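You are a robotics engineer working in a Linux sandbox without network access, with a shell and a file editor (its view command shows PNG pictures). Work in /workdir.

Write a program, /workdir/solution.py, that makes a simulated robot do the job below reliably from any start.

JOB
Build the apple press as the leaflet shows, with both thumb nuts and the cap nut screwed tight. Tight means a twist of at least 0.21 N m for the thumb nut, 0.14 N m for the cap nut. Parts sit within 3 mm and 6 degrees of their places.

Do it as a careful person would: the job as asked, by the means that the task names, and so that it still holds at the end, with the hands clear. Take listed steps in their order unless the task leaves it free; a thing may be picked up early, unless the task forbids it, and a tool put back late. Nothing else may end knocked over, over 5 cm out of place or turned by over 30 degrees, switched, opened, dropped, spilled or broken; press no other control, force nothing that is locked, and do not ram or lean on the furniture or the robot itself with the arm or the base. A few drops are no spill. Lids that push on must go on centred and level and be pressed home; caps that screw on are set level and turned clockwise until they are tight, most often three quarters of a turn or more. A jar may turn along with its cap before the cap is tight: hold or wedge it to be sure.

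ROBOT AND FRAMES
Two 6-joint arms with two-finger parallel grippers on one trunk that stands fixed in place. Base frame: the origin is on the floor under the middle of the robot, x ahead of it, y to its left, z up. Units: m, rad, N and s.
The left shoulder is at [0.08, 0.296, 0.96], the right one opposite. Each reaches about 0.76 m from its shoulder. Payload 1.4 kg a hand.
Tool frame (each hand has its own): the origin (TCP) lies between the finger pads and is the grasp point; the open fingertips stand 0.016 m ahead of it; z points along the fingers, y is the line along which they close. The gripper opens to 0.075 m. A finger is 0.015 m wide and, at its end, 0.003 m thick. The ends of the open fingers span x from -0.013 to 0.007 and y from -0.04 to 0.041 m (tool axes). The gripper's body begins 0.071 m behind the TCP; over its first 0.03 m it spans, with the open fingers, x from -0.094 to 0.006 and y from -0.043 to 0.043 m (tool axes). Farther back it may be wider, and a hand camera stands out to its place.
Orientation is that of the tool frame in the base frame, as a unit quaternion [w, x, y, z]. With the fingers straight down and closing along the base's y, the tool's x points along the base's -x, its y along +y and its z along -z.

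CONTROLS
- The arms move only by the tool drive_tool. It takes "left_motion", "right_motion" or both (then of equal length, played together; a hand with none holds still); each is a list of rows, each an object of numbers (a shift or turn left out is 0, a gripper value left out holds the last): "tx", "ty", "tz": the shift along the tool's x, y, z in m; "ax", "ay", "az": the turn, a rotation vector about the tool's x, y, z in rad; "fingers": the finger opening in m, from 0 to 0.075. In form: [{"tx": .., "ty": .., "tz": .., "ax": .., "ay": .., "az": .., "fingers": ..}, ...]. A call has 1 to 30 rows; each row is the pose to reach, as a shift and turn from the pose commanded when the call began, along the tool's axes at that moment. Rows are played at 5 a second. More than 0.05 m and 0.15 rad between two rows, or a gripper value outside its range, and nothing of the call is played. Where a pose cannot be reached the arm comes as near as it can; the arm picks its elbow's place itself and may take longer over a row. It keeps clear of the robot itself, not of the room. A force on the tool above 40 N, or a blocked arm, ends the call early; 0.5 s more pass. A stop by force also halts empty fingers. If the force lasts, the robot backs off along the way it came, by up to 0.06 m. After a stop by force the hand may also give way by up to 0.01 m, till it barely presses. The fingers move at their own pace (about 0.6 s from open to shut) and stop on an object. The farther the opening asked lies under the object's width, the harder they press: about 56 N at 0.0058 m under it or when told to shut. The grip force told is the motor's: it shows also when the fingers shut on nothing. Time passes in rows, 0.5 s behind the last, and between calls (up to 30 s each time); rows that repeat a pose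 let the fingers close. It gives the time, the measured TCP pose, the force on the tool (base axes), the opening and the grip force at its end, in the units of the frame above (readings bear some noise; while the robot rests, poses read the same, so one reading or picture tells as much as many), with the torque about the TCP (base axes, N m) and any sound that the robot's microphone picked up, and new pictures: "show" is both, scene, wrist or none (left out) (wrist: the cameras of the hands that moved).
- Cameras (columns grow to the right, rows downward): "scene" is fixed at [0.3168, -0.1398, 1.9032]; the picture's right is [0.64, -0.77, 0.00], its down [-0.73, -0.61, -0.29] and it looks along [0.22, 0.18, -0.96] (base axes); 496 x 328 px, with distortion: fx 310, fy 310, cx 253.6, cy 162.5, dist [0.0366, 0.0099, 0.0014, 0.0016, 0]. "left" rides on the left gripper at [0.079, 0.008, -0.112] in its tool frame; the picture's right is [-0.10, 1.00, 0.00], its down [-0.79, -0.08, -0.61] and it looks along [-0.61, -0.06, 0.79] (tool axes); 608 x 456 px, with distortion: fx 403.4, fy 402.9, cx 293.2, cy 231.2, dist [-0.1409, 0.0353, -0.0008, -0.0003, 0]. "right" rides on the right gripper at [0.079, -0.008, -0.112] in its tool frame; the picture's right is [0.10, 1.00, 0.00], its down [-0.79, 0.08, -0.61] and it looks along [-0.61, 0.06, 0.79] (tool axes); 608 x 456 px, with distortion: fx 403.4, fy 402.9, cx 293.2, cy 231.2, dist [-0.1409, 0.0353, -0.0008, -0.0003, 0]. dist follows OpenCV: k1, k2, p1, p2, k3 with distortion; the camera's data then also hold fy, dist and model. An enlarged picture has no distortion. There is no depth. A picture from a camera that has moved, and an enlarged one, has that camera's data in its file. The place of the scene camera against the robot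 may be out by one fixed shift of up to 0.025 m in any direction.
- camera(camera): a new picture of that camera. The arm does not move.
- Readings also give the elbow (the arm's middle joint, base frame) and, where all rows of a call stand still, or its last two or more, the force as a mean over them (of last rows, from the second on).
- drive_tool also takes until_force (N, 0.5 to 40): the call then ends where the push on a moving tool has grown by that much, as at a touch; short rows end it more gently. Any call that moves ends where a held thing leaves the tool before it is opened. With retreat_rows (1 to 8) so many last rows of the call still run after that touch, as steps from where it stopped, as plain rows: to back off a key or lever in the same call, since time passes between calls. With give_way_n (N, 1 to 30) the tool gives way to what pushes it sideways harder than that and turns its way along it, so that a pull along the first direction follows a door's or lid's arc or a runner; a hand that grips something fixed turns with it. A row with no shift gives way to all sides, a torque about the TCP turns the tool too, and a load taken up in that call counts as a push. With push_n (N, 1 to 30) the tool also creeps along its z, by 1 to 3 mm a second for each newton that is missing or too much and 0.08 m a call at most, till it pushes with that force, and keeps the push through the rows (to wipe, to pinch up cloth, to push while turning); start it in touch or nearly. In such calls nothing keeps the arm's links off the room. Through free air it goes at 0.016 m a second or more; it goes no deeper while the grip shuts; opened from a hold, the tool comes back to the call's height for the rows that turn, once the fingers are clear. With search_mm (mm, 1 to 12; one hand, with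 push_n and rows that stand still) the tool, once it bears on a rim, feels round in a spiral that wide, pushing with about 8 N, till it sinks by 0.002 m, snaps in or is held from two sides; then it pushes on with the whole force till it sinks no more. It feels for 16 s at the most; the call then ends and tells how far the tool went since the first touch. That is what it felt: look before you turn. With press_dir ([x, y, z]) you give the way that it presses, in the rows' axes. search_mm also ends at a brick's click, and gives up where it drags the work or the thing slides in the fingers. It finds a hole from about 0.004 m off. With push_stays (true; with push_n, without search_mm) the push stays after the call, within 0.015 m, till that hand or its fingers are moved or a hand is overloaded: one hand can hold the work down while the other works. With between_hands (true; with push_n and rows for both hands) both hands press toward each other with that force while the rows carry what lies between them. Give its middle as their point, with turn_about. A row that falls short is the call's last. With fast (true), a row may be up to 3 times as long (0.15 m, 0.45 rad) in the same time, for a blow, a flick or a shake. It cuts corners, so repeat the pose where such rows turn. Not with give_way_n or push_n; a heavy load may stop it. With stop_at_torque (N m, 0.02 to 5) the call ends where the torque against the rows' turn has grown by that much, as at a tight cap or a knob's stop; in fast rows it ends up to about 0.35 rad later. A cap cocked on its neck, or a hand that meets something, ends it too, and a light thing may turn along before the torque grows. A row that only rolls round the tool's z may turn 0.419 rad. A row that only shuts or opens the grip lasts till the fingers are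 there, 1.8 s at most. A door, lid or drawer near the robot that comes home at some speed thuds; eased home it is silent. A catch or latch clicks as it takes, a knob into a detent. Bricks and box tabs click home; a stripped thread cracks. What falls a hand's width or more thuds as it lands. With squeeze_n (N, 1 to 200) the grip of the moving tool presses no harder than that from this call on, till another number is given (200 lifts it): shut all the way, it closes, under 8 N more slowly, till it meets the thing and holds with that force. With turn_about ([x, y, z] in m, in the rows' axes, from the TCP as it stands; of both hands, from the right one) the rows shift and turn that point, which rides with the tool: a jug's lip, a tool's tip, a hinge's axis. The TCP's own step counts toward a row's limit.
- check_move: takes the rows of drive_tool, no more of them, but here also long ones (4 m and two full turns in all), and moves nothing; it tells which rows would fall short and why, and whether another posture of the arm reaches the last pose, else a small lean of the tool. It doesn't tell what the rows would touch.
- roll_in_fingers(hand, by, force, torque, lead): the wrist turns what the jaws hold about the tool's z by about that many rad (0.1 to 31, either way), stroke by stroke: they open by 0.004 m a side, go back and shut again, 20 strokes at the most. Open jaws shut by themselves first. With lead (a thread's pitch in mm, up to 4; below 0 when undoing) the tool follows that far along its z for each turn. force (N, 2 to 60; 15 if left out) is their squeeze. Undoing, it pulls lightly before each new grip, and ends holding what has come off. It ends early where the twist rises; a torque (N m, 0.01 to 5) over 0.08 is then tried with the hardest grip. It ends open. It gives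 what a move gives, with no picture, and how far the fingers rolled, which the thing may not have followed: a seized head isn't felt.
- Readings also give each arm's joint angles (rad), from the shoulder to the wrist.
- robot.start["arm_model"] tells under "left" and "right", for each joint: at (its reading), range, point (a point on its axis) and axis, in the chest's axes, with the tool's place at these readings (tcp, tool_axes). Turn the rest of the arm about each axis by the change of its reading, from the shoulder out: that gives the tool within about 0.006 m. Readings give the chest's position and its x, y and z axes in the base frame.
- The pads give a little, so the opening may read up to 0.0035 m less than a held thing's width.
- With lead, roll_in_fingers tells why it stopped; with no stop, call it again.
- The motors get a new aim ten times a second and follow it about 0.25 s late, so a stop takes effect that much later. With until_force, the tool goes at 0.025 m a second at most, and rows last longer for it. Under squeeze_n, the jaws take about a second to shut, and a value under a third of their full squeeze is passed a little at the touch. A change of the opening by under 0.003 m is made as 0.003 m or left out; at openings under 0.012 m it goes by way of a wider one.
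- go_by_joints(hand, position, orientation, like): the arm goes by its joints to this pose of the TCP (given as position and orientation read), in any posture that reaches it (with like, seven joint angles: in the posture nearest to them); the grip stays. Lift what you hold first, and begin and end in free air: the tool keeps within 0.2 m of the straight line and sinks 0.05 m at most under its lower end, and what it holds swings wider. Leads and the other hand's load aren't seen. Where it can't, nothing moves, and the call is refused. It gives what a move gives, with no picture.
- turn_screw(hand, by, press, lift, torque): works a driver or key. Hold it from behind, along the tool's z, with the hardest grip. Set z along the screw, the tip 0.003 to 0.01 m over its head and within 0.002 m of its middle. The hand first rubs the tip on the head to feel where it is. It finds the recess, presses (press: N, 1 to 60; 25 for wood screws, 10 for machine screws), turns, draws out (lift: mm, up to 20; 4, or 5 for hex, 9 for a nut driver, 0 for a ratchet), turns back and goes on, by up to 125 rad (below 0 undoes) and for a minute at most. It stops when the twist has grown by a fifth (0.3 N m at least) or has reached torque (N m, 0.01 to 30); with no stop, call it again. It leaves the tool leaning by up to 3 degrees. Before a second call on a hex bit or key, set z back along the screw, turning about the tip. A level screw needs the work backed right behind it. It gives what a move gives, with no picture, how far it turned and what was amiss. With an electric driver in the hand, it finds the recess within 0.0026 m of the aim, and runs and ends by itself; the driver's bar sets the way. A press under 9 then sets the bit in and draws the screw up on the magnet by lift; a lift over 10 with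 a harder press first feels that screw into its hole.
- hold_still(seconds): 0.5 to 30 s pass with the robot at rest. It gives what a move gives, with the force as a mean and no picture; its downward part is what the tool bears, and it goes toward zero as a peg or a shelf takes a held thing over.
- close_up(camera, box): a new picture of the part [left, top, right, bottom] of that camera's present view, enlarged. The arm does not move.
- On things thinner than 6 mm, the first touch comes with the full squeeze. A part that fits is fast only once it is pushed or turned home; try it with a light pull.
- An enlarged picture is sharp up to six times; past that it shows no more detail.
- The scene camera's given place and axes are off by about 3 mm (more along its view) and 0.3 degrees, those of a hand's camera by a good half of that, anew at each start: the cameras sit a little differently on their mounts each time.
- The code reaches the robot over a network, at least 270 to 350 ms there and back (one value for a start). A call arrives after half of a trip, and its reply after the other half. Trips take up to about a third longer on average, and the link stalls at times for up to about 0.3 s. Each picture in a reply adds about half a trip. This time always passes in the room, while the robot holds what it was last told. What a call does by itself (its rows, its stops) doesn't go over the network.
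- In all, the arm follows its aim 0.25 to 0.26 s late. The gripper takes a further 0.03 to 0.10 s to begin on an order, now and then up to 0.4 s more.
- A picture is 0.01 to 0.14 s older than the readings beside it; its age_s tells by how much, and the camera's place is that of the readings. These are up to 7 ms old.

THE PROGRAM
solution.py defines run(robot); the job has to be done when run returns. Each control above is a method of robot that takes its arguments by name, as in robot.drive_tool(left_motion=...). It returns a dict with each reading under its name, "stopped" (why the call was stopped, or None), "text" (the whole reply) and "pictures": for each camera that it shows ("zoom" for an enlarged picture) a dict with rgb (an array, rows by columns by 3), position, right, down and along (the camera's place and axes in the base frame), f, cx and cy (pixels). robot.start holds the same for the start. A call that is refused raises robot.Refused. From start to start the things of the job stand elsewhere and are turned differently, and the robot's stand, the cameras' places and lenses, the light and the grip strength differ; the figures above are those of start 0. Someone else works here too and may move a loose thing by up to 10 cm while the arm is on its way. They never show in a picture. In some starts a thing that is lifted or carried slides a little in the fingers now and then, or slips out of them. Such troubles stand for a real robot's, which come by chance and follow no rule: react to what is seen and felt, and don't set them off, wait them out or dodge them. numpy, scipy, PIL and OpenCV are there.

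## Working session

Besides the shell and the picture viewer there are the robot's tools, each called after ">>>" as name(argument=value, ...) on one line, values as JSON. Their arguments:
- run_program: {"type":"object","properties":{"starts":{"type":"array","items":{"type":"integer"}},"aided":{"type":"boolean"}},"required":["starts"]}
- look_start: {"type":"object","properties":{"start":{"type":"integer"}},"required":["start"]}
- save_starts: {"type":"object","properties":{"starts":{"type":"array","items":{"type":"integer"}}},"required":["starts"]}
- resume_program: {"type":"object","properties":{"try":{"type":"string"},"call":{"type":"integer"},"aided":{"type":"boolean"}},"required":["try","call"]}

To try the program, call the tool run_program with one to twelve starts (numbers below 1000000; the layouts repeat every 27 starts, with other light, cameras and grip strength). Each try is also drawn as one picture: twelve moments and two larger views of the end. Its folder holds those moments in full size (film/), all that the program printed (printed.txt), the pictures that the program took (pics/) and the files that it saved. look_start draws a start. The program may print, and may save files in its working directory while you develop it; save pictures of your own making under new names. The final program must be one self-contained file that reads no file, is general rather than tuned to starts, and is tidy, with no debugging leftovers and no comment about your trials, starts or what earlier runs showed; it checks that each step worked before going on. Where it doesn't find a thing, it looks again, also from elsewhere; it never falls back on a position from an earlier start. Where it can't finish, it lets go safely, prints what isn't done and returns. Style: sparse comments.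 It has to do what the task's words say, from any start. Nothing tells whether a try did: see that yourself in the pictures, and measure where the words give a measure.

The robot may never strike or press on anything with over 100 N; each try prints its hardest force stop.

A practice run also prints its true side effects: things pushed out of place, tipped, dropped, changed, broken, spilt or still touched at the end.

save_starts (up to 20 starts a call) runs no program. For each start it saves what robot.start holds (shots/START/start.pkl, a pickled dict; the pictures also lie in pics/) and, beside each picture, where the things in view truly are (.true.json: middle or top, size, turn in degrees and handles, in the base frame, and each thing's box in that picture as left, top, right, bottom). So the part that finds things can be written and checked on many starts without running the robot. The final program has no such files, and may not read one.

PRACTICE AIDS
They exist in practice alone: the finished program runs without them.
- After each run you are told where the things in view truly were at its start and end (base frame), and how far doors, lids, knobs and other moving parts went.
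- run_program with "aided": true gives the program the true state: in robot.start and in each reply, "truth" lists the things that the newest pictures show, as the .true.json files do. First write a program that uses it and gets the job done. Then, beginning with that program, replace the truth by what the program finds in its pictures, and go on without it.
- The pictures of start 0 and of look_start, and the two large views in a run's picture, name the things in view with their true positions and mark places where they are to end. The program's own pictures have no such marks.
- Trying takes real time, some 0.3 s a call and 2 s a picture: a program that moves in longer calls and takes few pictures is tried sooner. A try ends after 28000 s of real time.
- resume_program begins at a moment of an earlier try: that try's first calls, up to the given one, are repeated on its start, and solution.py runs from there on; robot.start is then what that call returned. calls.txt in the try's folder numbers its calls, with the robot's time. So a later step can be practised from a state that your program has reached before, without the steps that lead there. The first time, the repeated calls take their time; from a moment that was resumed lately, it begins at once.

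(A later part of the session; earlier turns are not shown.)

```bash
cd /workdir && cat src/d_vision.py src/e_world.py src/g_see.py
```

```text
# ---------------------------------------------------------------- pictures

def camera_pose(picture):
    u, _, v = np.linalg.svd(np.c_[picture['right'], picture['down'], picture['along']])
    return pose(u @ v, picture['position'])


def edge_maps(image):
    """Edge strength for each of eight directions, less the clutter around it."""
    gx, gy = cv2.Sobel(image, -1, 1, 0, scale=1 / 8), cv2.Sobel(image, -1, 0, 1, scale=1 / 8)
    add = np.ones((1, 3), np.float32)
    xx, xy, yy = (cv2.transform(g, add) for g in (gx * gx, gx * gy, gy * gy))
    total = xx + yy + 1e-6
    strength, c2, s2 = total / (total + 25), (xx - yy) / total, 2 * xy / total
    maps = []
    for a in np.arange(8) * np.pi / 4:
        share = (1 + float(np.cos(a)) * c2 + float(np.sin(a)) * s2) / 2
        share *= share
        e = cv2.GaussianBlur(strength * share * share, (0, 0), 0.8)
        maps.append(e - 0.7 * cv2.blur(e, (11, 11)))
    return np.array(maps)


def direction_bins(normals):
    return np.round(np.arctan2(normals[:, 1], normals[:, 0]) / (np.pi / 8)).astype(int) % 8


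class Lens:
    def __init__(self, picture):
        self.size = np.array(picture['rgb'].shape[1::-1])
        self.f = np.array([picture['f'], picture.get('fy', picture['f'])])
        self.c = np.array([picture['cx'], picture['cy']]) - 0.5
        self.dist = np.array(picture.get('dist', np.zeros(5)), float)

    def pixels(self, C):
        z = np.maximum(C[..., 2], 1e-3)
        x, y = C[..., 0] / z, C[..., 1] / z
        k1, k2, p1, p2, k3 = self.dist
        r2 = np.minimum(x * x + y * y, 1.5)
        g = 1 + r2 * (k1 + r2 * (k2 + r2 * k3))
        return np.stack([x * g + 2 * p1 * x * y + p2 * (r2 + 2 * x * x),
                         y * g + p1 * (r2 + 2 * y * y) + 2 * p2 * x * y], -1) * self.f + self.c

    def inside(self, uv, border=3):
        return ((uv > border) & (uv < self.size - 1 - border)).all(-1)


class View(Lens):
    """A picture, and what stood between its camera and the work when it was taken."""

    def __init__(self, picture, camera):
        super().__init__(picture)
        self.camera, self.rgb = camera, picture['rgb']
        self.image = cv2.GaussianBlur(np.sqrt(self.rgb.astype(np.float32) + 4) * 16, (0, 0), 0.7)
        self._maps = {}

    def maps(self, shrink):
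        if shrink not in self._maps:
            image = self.image
            if shrink > 1:
                image = cv2.resize(cv2.GaussianBlur(image, (0, 0), 0.4 * shrink), None, fx=1 / shrink, fy=1 / shrink)
            self._maps[shrink] = edge_maps(image)
        return self._maps[shrink]

    def peaks(self, uv, normals, reach):
        """Places and strengths of the edges that cross each normal."""
        steps = np.arange(-reach - 2, reach + 3)
        profile = 0
        for side in (-1.5, 0, 1.5):
            at = (uv + side * normals[:, ::-1] * [-1, 1])[:, None] + normals[:, None] * steps[:, None]
            at = at.astype(np.float32)
            profile += cv2.remap(self.image, at[..., 0], at[..., 1], cv2.INTER_LINEAR,
                                 borderMode=cv2.BORDER_REPLICATE) / 3
        slope = norm(profile[:, 2:] - profile[:, :-2]) / 2
        a, b, c = slope[:, :-2], slope[:, 1:-1], slope[:, 2:]
        top = (b > a) & (b >= c) & (b > 1.2)
        place = steps[2:-2] + np.where(top, 0.5 * (a - c) / np.minimum(a - 2 * b + c, -1e-6), 0)
        return place, np.where(top, b * b / (b * b + 16), 0)


class Match:
    """Fits a shape to a view, from a pose T in the camera's frame with covariance S."""

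    def __init__(self, view, shape, T, S, screens):
        self.view, self.shape, self.screens = view, shape, screens
        self.prior, self.T, self.S = T, T, S
        self.quality, self.count, self.share, self.surprise = 0.0, 0, 0.0, 0.0
        self.information = None

    def sample(self, spacing):
        eye = inv(self.T)[:3, 3]
        self.scale = self.view.f[0] / norm(eye - self.shape.centre)
        P, D = self.shape.outline(eye, spacing / self.scale)
        C = apply(self.T, P)
        inside = self.view.inside(self.view.pixels(C)) & (C[:, 2] > 0.02)
        keep = np.flatnonzero(inside)[::inside.sum() // 900 + 1]
        facing = keep[~self.shape.hides(P[keep], eye)]
        keep = facing[~self.screens(C[facing])]
        self.P, self.D, self.count = P[keep], D[keep], len(keep)
        self.share = inside.mean() * len(keep) / max(len(facing), 1)
        return self.count >= 12

    def linearise(self):
        """Pixels, their normals, and how the pixels move with the pose."""
        C, R = apply(self.T, self.P), self.T[:3, :3]
        uv = self.view.pixels(C)
        G = np.stack([self.view.pixels(C + 1e-5 * axis) - uv for axis in R.T], -1) / 1e-5
        along = np.einsum('nuc,nc->nu', G, self.D)
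        normals = along[:, ::-1] * [1, -1] / (norm(along)[:, None] + 1e-9)
        return uv, normals, np.concatenate([G, np.cross(self.P[:, None], G)], -1)

    def search(self):
        """Beam search through the likely poses, from coarse edge maps to fine ones."""
        rng = np.random.default_rng(0)
        root = np.linalg.cholesky(self.S + 1e-14 * np.eye(6))
        J = self.linearise()[2].reshape(-1, 6) @ root
        _, blur, axes = np.linalg.svd(J / np.sqrt(self.count), full_matrices=False)
        if blur[0] < 1.5:
            return True
        root = root @ axes.T
        shrink = int(2 ** np.clip(np.floor(np.log2(blur[0] / 3)), 0, 3))
        beam = best = np.zeros(6)
        width = np.full(6, 1.4)
        for shrink in [s for s in (8, 4, 2, 1) for _ in range(2) if s <= shrink]:
            pick = slice(None, None, self.count // 200 + 1)
            uv, normals, J = (a[pick] for a in self.linearise())
            beam = np.atleast_2d(beam)
            trials = beam[np.arange(2500) % len(beam)] + width * (blur > 0.4) * rng.standard_normal((2500, 6))
            trials[:len(beam)] = beam
            maps = self.view.maps(shrink)
            shifts = ((trials - best) @ root.T).astype(np.float32)
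            x, y = (np.clip((uv[:, k] + 0.5 + shifts @ J[:, k].T.astype(np.float32)) / shrink, 0,
                            maps.shape[2 - k] - 1).astype(int) for k in (0, 1))
            score = maps[direction_bins(normals), y, x].mean(1) - 0.002 * (trials ** 2).sum(1)
            beam = trials[np.argsort(-score)[:25]]
            best, width = beam[0], np.minimum(0.9 * shrink / np.maximum(blur, 1e-6), 0.7)
            self.T = self.prior @ exp(root @ best)
        return self.sample(5)

    def run(self):
        if not self.sample(5) or not self.search():
            return self
        # Three more unknowns take up how much the thing is wider, deeper or taller than its model.
        stiffness = np.linalg.inv(self.S + 1e-14 * np.eye(6))
        priors = block_diag(stiffness, np.eye(3) / (0.2 * MM) ** 2)
        for width in (2.0, 1.4, 1.0, 0.8):
            uv, normals, J = self.linearise()
            J = np.einsum('nu,nuc->nc', normals, J)
            J = np.c_[J, J[:, :3] * np.tanh((self.P - self.shape.centre) / (3 * MM))]
            place, strength = self.view.peaks(uv, normals, int(3 * width + 1))
            strength *= self.view.inside(uv)[:, None]
            # Errors along one edge go together, so many points count as few.
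            noise = (0.3 ** 2 + (0.12 * MM * self.scale) ** 2) * max(self.count / 25, 1)
            offset, step = np.r_[log(inv(self.prior) @ self.T), 0, 0, 0], np.zeros(9)
            for _ in range(6):
                w = strength * np.exp(-0.5 * ((place - (J @ step)[:, None]) / width) ** 2)
                total = w.sum(1)
                target, weight = (w * place).sum(1) / (total + 1e-9), total / (total + 0.15)
                H = (J.T * weight) @ J / noise
                step = np.linalg.solve(H + priors, J.T @ (weight * target) / noise - priors @ offset)
            self.T = self.T @ exp(step[:6])
        self.information = H[:6, :6] - H[:6, 6:] @ np.linalg.solve((H + priors)[6:, 6:], H[6:, :6])
        offset = log(inv(self.prior) @ self.T)
        self.quality, self.surprise = weight.mean(), np.sqrt(offset @ stiffness @ offset)
        return self


# ---------------------------------------------------------------- the estimate

class Frame:
    """A pose on its parent (or in the room) whose error is part of the filter."""

    def __init__(self, world, parent, T, S):
        self.world, self.parent, self.rel = world, parent, T
        self.states = world.add(self, S)

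    @property
    def T(self):
        return self.parent.T @ self.rel if self.parent else self.rel

    def jacobian(self):
        J = np.zeros((6, len(self.world.P)))
        if self.parent:
            J = adjoint(inv(self.rel)) @ self.parent.jacobian()
        J[:, self.states] += np.eye(6)
        return J

    def correct(self, dx):
        self.rel = self.rel @ exp(dx)

    def loosen(self, S):
        self.world.P[self.states, self.states] += S

    def put(self, parent, T, S):
        """Forgets the pose and starts from a new one."""
        self.parent, self.rel = parent, T
        self.world.P[self.states] = self.world.P[:, self.states] = 0
        self.loosen(S)

    def attach(self, parent):
        """Keeps the pose, but from now on rides on another parent."""
        rel = inv(parent.T) @ self.T if parent else self.T
        J, P = self.jacobian(), self.world.P
        if parent:
            J -= adjoint(inv(rel)) @ parent.jacobian()
        P[self.states] = J @ P
        P[:, self.states] = P @ J.T
        self.parent, self.rel = parent, rel

    def relative(self, base):
        """The pose in another frame, and its Jacobian."""
        T = inv(base.T) @ self.T
        return T, self.jacobian() - adjoint(inv(T)) @ base.jacobian()


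class Body(Frame):
    def __init__(self, world, name, shape, parent, T, S):
        super().__init__(world, parent, T, S)
        self.name, self.shape = name, shape


class World:
    def __init__(self):
        self.P, self.frames = np.zeros((0, 0)), []
        self.bodies, self.arms = [], []

    def add(self, frame, S):
        n = len(self.P)
        self.P = np.pad(self.P, (0, len(S)))
        self.P[n:, n:] = S
        self.frames.append(frame)
        return slice(n, len(self.P))

    def correct(self, dx):
        for frame in self.frames:
            frame.correct(dx[frame.states])

    def screens(self, camera, body, at=None):
        """A test for points, in the camera's frame, that something other than the body hides."""
        eye = inv(camera.T if at is None else at)
        hands = [arm.hand for arm in self.arms if at is None or arm.camera is not camera]
        solids = [(b.shape, inv(eye @ b.T)) for b in self.bodies + hands if b is not body]
        balls = [arm.balls() for arm in self.arms if arm.camera is not camera]
        centres, radii = apply(eye, np.vstack([b[0] for b in balls])), np.concatenate([b[1] for b in balls])

        def blocked(C, centres, radii):
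            t = np.clip(C @ centres.T / (C * C).sum(1)[:, None], 0, 1)
            return norm(t[..., None] * C[:, None] - centres) < radii

        def test(C):
            hidden = blocked(C, centres, radii).any(1)
            for shape, T in solids:
                near = blocked(C, apply(inv(T), shape.centre)[None], shape.radius)[:, 0]
                i = np.flatnonzero(near & ~hidden)
                if len(i):
                    hidden[i] = shape.hides(apply(T, C[i]), T[:3, 3], 0.2 * MM)
            return hidden
        return test

    def match(self, view, body):
        T, A = body.relative(view.camera)
        return Match(view, body.shape, T, A @ self.P @ A.T, self.screens(view.camera, body)).run()

    def accept(self, match, body):
        """Iterated Kalman update with the pose that the match has found."""
        camera, dx = match.view.camera, np.zeros(len(self.P))
        for _ in range(3 if norm(log(inv(match.prior) @ match.T)[3:]) > 0.5 * DEG else 1):
            T, A = body.relative(camera)
            PA = self.P @ A.T
            S = A @ PA + 1e-14 * np.eye(6)
            new = PA @ np.linalg.solve(S, log(inv(T) @ match.T) + A @ dx)
            self.correct(new - dx)
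            dx = new
        self.P -= PA @ np.linalg.solve(np.eye(6) + match.information @ S, match.information) @ PA.T
        self.P = (self.P + self.P.T) / 2

    def observe(self, view, body, least=0.5):
        match = self.match(view, body)
        match.good = match.quality > least and match.surprise < 6
        if match.good:
            self.accept(match, body)
        return match


# ---------------------------------------------------------------- looking

class Eyes:
    """Takes pictures and folds what they show into the estimate."""

    def __init__(self, world, robot):
        self.world, self.robot = world, robot
        picture = robot.start['pictures']['scene']
        self.scene = Frame(world, None, camera_pose(picture), spread(13, 13, 0.35, 0.35))
        self.scene.name, self.scene.lens = 'scene', Lens(picture)

    def shoot(self, camera, points=None, border=15):
        """A picture, enlarged as far as the points still fit in."""
        lens, picture = camera.lens, None
        if points is not None:
            uv = np.clip(lens.pixels(apply(inv(camera.T), np.array(points))), 0, lens.size)
            share = np.clip(((np.ptp(uv, axis=0) + 2 * border) / lens.size).max(), 0.22, 1)
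            if share < 0.85:
                size = share * lens.size
                corner = np.clip((uv.min(0) + uv.max(0) - size) / 2, 1, lens.size - size - 1)
                box = [int(round(c)) for c in np.r_[corner, corner + size]]
                picture = self.robot.close_up(camera=camera.name, box=box)['pictures']['zoom']
        picture = picture or self.robot.camera(camera=camera.name)['pictures'][camera.name]
        arm = camera.parent
        if arm:
            arm.take_pose(camera_pose(picture) @ inv(arm.mount))
            arm.forget(0.02)
        return View(picture, camera)

    def look(self, camera, bodies, points=None, border=15):
        view = self.shoot(camera, points, border)
        return [self.world.observe(view, body) for body in bodies]


def viewpoint(arm, target, distance, heading, steep, roll=0.0):
    """The tool pose from which the camera has the target in front of the fingers."""
    sight = leaning((0, 0, 0), heading, steep)[:3, 2]
    T = pose(turn(roll * sight)) @ leaning((0, 0, 0), heading, steep - 25 * DEG)
    return moved(T, target - distance * sight - apply(T, arm.mount[:3, 3]))


def go_and_see(arm, target, distance, steep, swing=0.0, roll=0.0, fingers=None):
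    """Moves the camera to the free viewpoint nearest to the one asked for (angles in degrees)."""
    ahead = np.arctan2(*(target - arm.linkage.foot)[1::-1])
    choices = sorted(product((0, 0.04, -0.03, 0.08, 0.13), (0, 7, -7, 15, -15, 25, -25, 35), (0, 15, -15, 30, -30)),
                     key=lambda c: (c[0] / 0.04) ** 2 + (c[1] / 10) ** 2 + (c[2] / 15) ** 2)
    tries = 0
    for far, lean, aside in choices:
        q, room = arm.solve(viewpoint(arm, target, distance + far, ahead + (swing + aside) * DEG,
                                      (steep + lean) * DEG, roll * DEG))
        if room > 0.15 and tries < 5 and arm.clearance(q, fingers) > 0.02 and arm.apart(q, fingers) > ELBOW_ROOM:
            path, tries = arm.route(q, max(fingers or 0, arm.width)), tries + 1
            if path is not None:
                return arm.follow(path, fingers)
    raise Setback('no free viewpoint')


def stand_by(arm, points):
    """Takes the idle arm to where its camera sees most of the points, across the other camera's view."""
    target, camera = points.mean(0), arm.camera
    ahead, other = (np.arctan2(*(target - p)[1::-1]) for p in (arm.linkage.foot, arm.other.camera.T[:3, 3]))

    def worth(q):
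        if arm.apart(q) < ELBOW_ROOM + 0.02:
            return -np.inf
        T = arm.place(q) @ camera.rel
        C, sight = apply(inv(T), points), target - T[:3, 3]
        seen = camera.lens.inside(camera.lens.pixels(C), 40) & ~arm.world.screens(camera, None, T)(C)
        seen &= ~arm.hand.shape.hides(apply(camera.rel, C), camera.rel[:3, 3], 8 * MM)
        across = abs(np.sin(np.arctan2(sight[1], sight[0]) - other)) * norm(sight[:2]) / norm(sight)
        return seen.mean() * (1.5 + across) - 1.2 * norm(sight)

    choices = [arm.solve(viewpoint(arm, target, distance, ahead + swing * DEG, steep * DEG))
               for distance, steep, swing in product((0.33, 0.42), (35, 48, 60, 70), (-40, -20, 0, 20, 40))]
    choices = sorted(((worth(q), q) for q, room in choices if room > 0.15), key=lambda choice: -choice[0])
    present = worth(arm.angles)
    note('  stand by', round(present, 2), [round(c[0], 2) for c in choices[:4]])  # dev
    for value, q in choices[:12]:
        if value < present + 0.2:
            break
        path = arm.route(q) if arm.clearance(q) > 0.02 else None
        if path is not None:
            arm.follow(path)
            break


def corners(body):
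    return apply(body.T, body.shape.corners)
```

```bash
cd /workdir && cat src/h_find.py src/i_plan.py
```

```text
# ---------------------------------------------------------------- finding the parts

class Kind:
    """A sort of part: the heights and yaws by which it is sought, where it may lie, and its tint."""

    def __init__(self, name, shape, levels=(), yaws=(0,), area=None, tint=None, mass=0.0, foot=0.0):
        self.name, self.shape, self.area, self.tint, self.mass = name, shape, area, tint, mass
        self.levels, self.yaws, self.foot = np.array(levels) * MM, np.array(yaws) * DEG, foot * MM


def loaded_rack():
    s = rack_shape()
    stave = stave_shape()
    s.lines, s.circles = list(s.lines), []
    for x, y in SLOTS:
        s.lines += list(stave.lines + [x, y, 10 * MM])
        s.hulls += [H + [x, y, 10 * MM] for H in stave.hulls]
    return s.done()


LEFT, RIGHT = (0.27, 0.87, 0.0, 0.52), (0.27, 0.85, -0.61, 0.08)
GREY, WARM, RED = (-0.4, 0.3), (0.1, 3), (0.4, 3)
STAND = Kind('stand', stand_shape(), (53.5, 61.2, 47.6), range(-135, -44, 6), (0.4, 0.78, -0.2, 0.2))
FULL_RACK = Kind('rack', loaded_rack(), (10, 104.5, 116.3), range(-135, -44, 3), LEFT, WARM)
BEAM = Kind('beam', beam_shape(), (0, 16.9), range(-180, 0, 3), LEFT, RED, 0.4, 51.7)
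RING = Kind('ring', ring_shape(), (20,), range(0, 45, 5), RIGHT, GREY, 0.28)
HOOP = Kind('hoop', hoop_shape(), (0, 25.6), range(0, 45, 5), RIGHT, GREY, 0.1)
PLATE = Kind('plate', plate_shape(), (12.4, 67.2), [0], RIGHT, WARM, 0.1)
WHEEL = Kind('wheel', wheel_shape(), (6.6, 13.1), range(0, 90, 9), RIGHT, GREY, 0.15)
NUT = Kind('thumb nut', nut_shape(), (17,), [0], RIGHT, WARM, 0.04)
CAP = Kind('cap nut', cap_shape(), (5.1, 17.1, 20), [0], RIGHT, GREY, 0.04)
STAVE = Kind('stave', stave_shape(), mass=0.04, foot=10)
RACK, REST = Kind('rack', rack_shape()), Kind('rest', rest_shape())


def proposals(view, kind, area, count, mask):
    """Likely poses on the table, found in the picture as if seen from straight above."""
    cell = (1.2 if kind.shape.radius < 0.03 else 2) * MM
    P, D = kind.shape.outline(UP * 100, 2.5 * cell)
    pad = int(norm(P[:, :2]).max() / cell) + 2
    nx, ny = int((area[1] - area[0]) / cell), int((area[3] - area[2]) / cell)
    x, y = np.meshgrid(area[0] + np.arange(-pad, nx + pad) * cell, area[2] + np.arange(-pad, ny + pad) * cell)
    score, total = np.zeros((len(kind.yaws), ny, nx), np.float32), 0
    for z in kind.levels:
        C = apply(inv(view.camera.T), np.dstack([x, y, np.full_like(x, TABLE + kind.foot + z)]))
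        u, v = view.pixels(C).astype(np.float32).transpose(2, 0, 1)
        maps = edge_maps(cv2.remap(view.image, u, v, cv2.INTER_LINEAR, borderMode=cv2.BORDER_REPLICATE))
        maps *= cv2.remap(mask, u, v, cv2.INTER_NEAREST)
        i = np.flatnonzero((np.abs(P[:, 2] - z) < 0.6 * MM) & (np.abs(D[:, 2]) < 0.1))
        i = i[::len(i) // 110 + 1]
        total += len(i)
        for layer, yaw in zip(score, kind.yaws):
            cells = np.round(turned(P[i, :2], yaw) / cell).astype(int) + pad
            for (u, v), k in zip(cells, direction_bins(turned(D[i, :2], yaw + np.pi / 2))):
                layer += maps[k, v:v + ny, u:u + nx]
    best, found = score.max(0) / total, []
    while len(found) < count and best.max() > 0.07:
        v, u = np.unravel_index(best.argmax(), best.shape)
        found.append(flat(area[0] + u * cell, area[2] + v * cell, TABLE + kind.foot, kind.yaws[score[:, v, u].argmax()]))
        note('  proposal', kind.name, round(float(best.max()), 2), found[-1][:2, 3])  # dev
        cv2.circle(best, (int(u), int(v)), int(0.012 / cell), -1e3, -1)
    return found


def warmth(match):
    """How much redder than blue a matched thing is, compared with the picture as a whole."""
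    view, P = match.view, match.shape.skin(4 * MM)
    P = P[::len(P) // 400 + 1]
    C = apply(match.T, P[~match.shape.hides(P, inv(match.T)[:3, 3], -0.5 * MM)])
    around = apply(match.T, level(ngon(1.3 * norm(P[:, :2]).max() + 0.008, 40), P[:, 2].min()))
    tints = []
    for points in (C, around):
        uv = np.clip(view.pixels(points[~match.screens(points)]), 0, view.size - 1).astype(int)
        colours = np.log(view.rgb[uv[:, 1], uv[:, 0]] + 4.0)
        tints.append(np.median(colours[:, 0] - colours[:, 2]) if len(uv) else 0)
    return tints[0] - tints[1]


class Finder:
    def __init__(self, world, eyes):
        self.world, self.eyes = world, eyes
        self.probe = Body(world, 'probe', None, None, pose(), np.zeros((6, 6)))

    def add(self, kind, parent, T, S):
        body = Body(self.world, kind.name, kind.shape, parent, T, S)
        body.kind, body.mass = kind, kind.mass
        self.world.bodies.append(body)
        return body

    def unexplained(self, view):
        """A mask of the pixels that show none of the things already known."""
        mask = np.ones(view.size[::-1], np.uint8)
        for body in self.world.bodies + [arm.hand for arm in self.world.arms]:
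            T = inv(view.camera.T) @ body.T
            for C in [apply(T, H) for H in body.shape.hulls]:
                if C[:, 2].min() > 0.01:
                    cv2.fillConvexPoly(mask, cv2.convexHull(np.int32(view.pixels(C))), 0)
        return cv2.erode(mask, np.ones((5, 5)), borderValue=0)

    def spot(self, view, kind, area=None):
        """Seeks a part in a view and checks it in an enlarged picture; gives its pose and covariance."""
        probe = self.probe
        probe.name, probe.shape = kind.name + '?', kind.shape
        S = spread(4, 0.3 + 20 * kind.foot, 0.05, 3 if len(kind.yaws) > 1 else 0.01)
        for T in proposals(view, kind, area or kind.area, 3, self.unexplained(view)):
            probe.put(None, T, S)
            match = self.world.match(view, probe)
            if match.quality < 0.52 or match.share < 0.55 or not self.stands_free(probe):
                continue
            probe.put(None, grounded(view.camera.T @ match.T, T[2, 3]), S)
            match = self.world.match(self.eyes.shoot(view.camera, corners(probe), 25), probe)
            note('  check', kind.name, f'q={match.quality:.2f} s={match.surprise:.1f} share={match.share:.2f}', match.count >= 12 and round(warmth(match), 2))  # dev
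            if match.quality > 0.6 and match.surprise < 6 and (not kind.tint or kind.tint[0] < warmth(match) < kind.tint[1]):
                return grounded(view.camera.T @ match.T, T[2, 3]), S, match.view
        return None

    def stands_free(self, probe):
        P = apply(probe.T, probe.shape.skin(7 * MM))
        return all(body.shape.distance(apply(inv(body.T), P), np.zeros(len(P)), 0.01) > -3 * MM
                   and norm(body.T[:3, 3] - probe.T[:3, 3]) > 0.018
                   for body in self.world.bodies if body.kind is not REST)

    def discover(self, view, kind):
        found = self.spot(view, kind)
        if found:
            body = self.add(kind, None, *found[:2])
            self.world.observe(found[2], body)
            return body
        return None


def grounded(T, z):
    return flat(T[0, 3], T[1, 3], z, yaw_of(T))


# ---------------------------------------------------------------- choosing grips

PAD = np.array([-1, 0, 7]) * MM
PITCHES = np.arange(10, 72, 7.5) * DEG
STANDOFF = 0.035


class Grip:
    """A way to hold a part: the pads' middle in its frame (mm), the hand's lean and the width."""

    def __init__(self, point, heading, pitch, width, spare, cost=0.0, round=False):
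        self.point, self.heading, self.pitch, self.round = np.array(point) * MM, heading, pitch, round
        self.T = leaning(self.point, heading, pitch) @ pose(p=-PAD)
        self.width, self.opening, self.loose = width * MM, (width + 2 * spare) * MM, (width + 8) * MM
        self.cost = cost + ((pitch - 20 * DEG) / (35 * DEG)) ** 2


def wall_grips(radius, z, width):
    return [Grip((*ngon(radius, 8)[k], z), k * np.pi / 4 + side * np.pi / 2, pitch, width, 9)
            for k in range(8) for side in (-1, 1) for pitch in PITCHES]


def round_grips(z, width, spare, count=24, phase=0.0):
    return [Grip((0, 0, z), phase + k * 2 * np.pi / count, pitch, width, spare, round=True)
            for k in range(count) for pitch in PITCHES]


def stave_grips():
    grips = []
    for k, pitch in product(range(4), PITCHES):
        ahead = np.array([np.cos(k * np.pi / 2), np.sin(k * np.pi / 2)])
        ways = ((0, 87, 14, 0), (5, 87, 14, 0.2), (0, 104, 7, 0.8)) if k % 2 else ((0, 93, 34.8, 0), (0, 101, 34.8, 0.5))
        grips += [Grip((*(shift * ahead), z), k * np.pi / 2, pitch, width, 6, cost) for shift, z, width, cost in ways]
    return grips


def strain(arm, T, rise):
    """How awkward a pose and the one above it are for the arm; infinite if out of reach."""
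    q, room = arm.solve(T)
    if room > 0.08:
        room = min(room, arm.solve(moved(T, rise * UP))[1] + 0.04)
    if room < 0.08:
        return np.inf
    return 3 * max(1 - room / 0.5, 0) ** 2 + ((q[4] - np.pi / 2) / 1.1) ** 2 + (q[5] / 2.2) ** 2


def crowding(arm, T, rise, opening, body):
    """How near the open hand comes to other things at a pose and above it."""
    gap = 1.0
    for height in (0, rise / 3, rise):
        gap = min(gap, arm.clearance(arm.solve(moved(T, height * UP))[0], opening, [body], 6 * MM, held=()))
        if gap < 0.8 * MM:
            return np.inf
    return 4 * (1 - gap / (6 * MM)) ** 2


class Task:
    """Where a part goes, in its parent's frame, and how: heights over the seat are in mm."""

    def __init__(self, arm, bodies, grips, parent, seats, entry, release=0.0, force=0.0, lift=30, marks=(),
                 play=spread(0.6, 1, 1, 1)):
        self.arm, self.bodies, self.grips, self.parent, self.seats = arm, bodies, grips, parent, seats
        self.entry, self.release, self.force, self.lift = entry * MM, release * MM, force, lift * MM
        self.marks, self.play = list(marks) + [parent], play

    def frame(self):
        return self.parent.T if self.parent else pose()

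    def choices(self, grip):
        return [(0.0, seat) for seat in self.seats]

    def liking(self, body):
        return 0.0

    def placings(self, grip, G):
        for cost, seat in self.choices(grip):
            T = self.frame() @ flat(z=self.release) @ seat @ G
            cost += strain(self.arm, T, self.entry - self.release + 0.015)
            if cost < np.inf:
                yield cost, seat, T

    def plan(self):
        """The best part, grip and seat, by the ease of both picking and placing."""
        arm, options, picks, places = self.arm, [], {}, {}
        for grip in self.grips:
            costs = [(strain(arm, body.T @ grip.T, max(self.lift, STANDOFF)) + self.liking(body), body)
                     for body in self.bodies]
            costs = [c for c in costs if c[0] < np.inf]
            for i, (cost, seat, T) in enumerate(self.placings(grip, grip.T) if costs else ()):
                options += [(grip.cost + cost + pick, body, grip, seat, i, T) for pick, body in costs]
        best = np.inf, None
        for cost, body, grip, seat, i, T in sorted(options, key=lambda option: option[0]):
            if cost >= best[0]:
                break
            if (body, grip) not in picks:
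                P = apply(grip.T, hand(grip.loose).skin(4 * MM))
                fits = body.shape.distance(P, np.zeros(len(P)), 2 * MM) > 0.8 * MM
                picks[body, grip] = crowding(arm, body.T @ grip.T, STANDOFF, grip.opening, body) if fits else np.inf
            cost += picks[body, grip]
            if cost < best[0]:
                if (grip, i) not in places:
                    places[grip, i] = crowding(arm, T, self.entry - self.release + 0.015, grip.loose, body)
                if cost + places[grip, i] < best[0]:
                    best = cost + places[grip, i], (body, grip, seat)
        if not best[1]:
            raise Setback(f'no grip for the {self.bodies[0].name}')
        self.cost = best[0]
        return best[1]


class StaveTask(Task):
    def liking(self, body):
        """The far ones go first, since only the near ones can be had from the side."""
        return 25 * (0.55 - norm((body.T[:3, 3] - self.arm.linkage.foot)[:2]))


class ScrewTask(Task):
    """The hand is set down at the start of the longest stroke that it can make round the stud."""

    def __init__(self, *args, **options):
        super().__init__(*args, **options)
        self.strokes = {}

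    def tool(self, grip, heading, height):
        centre = (self.frame() @ self.seats[0])[:3, 3]
        return leaning(centre + (grip.point[2] + height) * UP, heading, grip.pitch) @ pose(p=-PAD)

    def stroke(self, grip):
        if grip.pitch not in self.strokes:
            arm = self.arm
            ahead = np.arctan2(*(self.tool(grip, 0, 0)[:3, 3] - arm.linkage.foot)[1::-1])

            def free(heading):
                T = self.tool(grip, heading, 0)
                return (strain(arm, T, self.entry + 0.015) < 3.2
                        and arm.clearance(arm.solve(T)[0], grip.loose, self.bodies, 0.011, held=()) > 1.5 * MM
                        and arm.clearance(arm.solve(moved(T, 0.012 * UP))[0], grip.loose, self.bodies, 0.011, held=()) > 0.009)
            headings = ahead + np.arange(-70, 71, 10) * DEG
            good = np.flatnonzero([free(heading) for heading in headings])
            run = max(np.split(good, np.flatnonzero(np.diff(good) > 1) + 1), key=len)
            self.strokes[grip.pitch] = headings[run[[-1, 0]]] if len(run) > 3 else None
        return self.strokes[grip.pitch]

    def choices(self, grip):
        if self.stroke(grip) is None:
            return []
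        first, last = self.stroke(grip)
        seat = self.frame() @ self.seats[0]
        return [(5 / (first - last), self.seats[0] @ flat(yaw=first - grip.heading - yaw_of(seat)))]


SPOUT = np.array([0, -103, 44])


def trail(start, goal):
    """The stand's poses while its spout is drawn straight to the goal; it follows like a trailer."""
    spout, tail = apply(start, SPOUT * MM)[:2], apply(start, np.array([0, 0.13, 0]))[:2]
    length, poses = norm(spout - tail), []
    for point in np.linspace(spout, goal, int(norm(goal - spout) / 0.012) + 2):
        back = (tail - point) / norm(tail - point)
        tail = point + length * back
        poses.append(flat(*(point - SPOUT[1] * MM * back), TABLE, np.arctan2(-back[0], back[1])))
    return poses


def remoteness(T):
    """How badly a place suits the work on the stand."""
    return (max(T[0, 3] - 0.495, 0) / 0.03) ** 2 + (T[1, 3] / 0.035) ** 2 + (wrap(yaw_of(T) + 86 * DEG) / (18 * DEG)) ** 2


def plan_haul(world, stand, ignore=()):
    """The arm, grip and path that bring the stand nearest to where both arms work well."""
    skin, best = stand.shape.skin(9 * MM), (remoteness(stand.T) - 1.0, None)
    others = [body for body in world.bodies if body is not stand and body not in ignore]
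    paths = [trail(stand.T, np.array(goal)) for goal in product(np.arange(0.39, 0.52, 0.01), np.arange(-0.06, 0.065, 0.015))]
    for poses in sorted(paths, key=lambda poses: remoteness(poses[-1])):
        cost = remoteness(poses[-1])
        if cost >= best[0]:
            break
        gaps = [min(body.shape.distance(apply(inv(body.T) @ T, skin), np.zeros(len(skin)), 0.025) for body in others)
                for T in poses[::-2] + poses[:1]]
        if min(gaps) < min(0.012, gaps[-1] - MM):
            continue
        cost += 1.5 * (1 - gaps[0] / 0.025) ** 2
        for arm, pitch in product(world.arms, PITCHES[2:5]):
            grip = Grip(SPOUT, np.pi / 2, pitch, 27, 7)
            total = cost + 0.1 * grip.cost + 0.3 * max(strain(arm, T @ grip.T, STANDOFF) for T in (poses[0], poses[-1]))
            if total < best[0] and all(arm.clearance(arm.solve(T @ grip.T)[0], grip.opening, [stand, *ignore], 0.012) > 0.01
                                       for T in poses[::-2]):
                best = total, (arm, grip, poses)
    return best[1]
```

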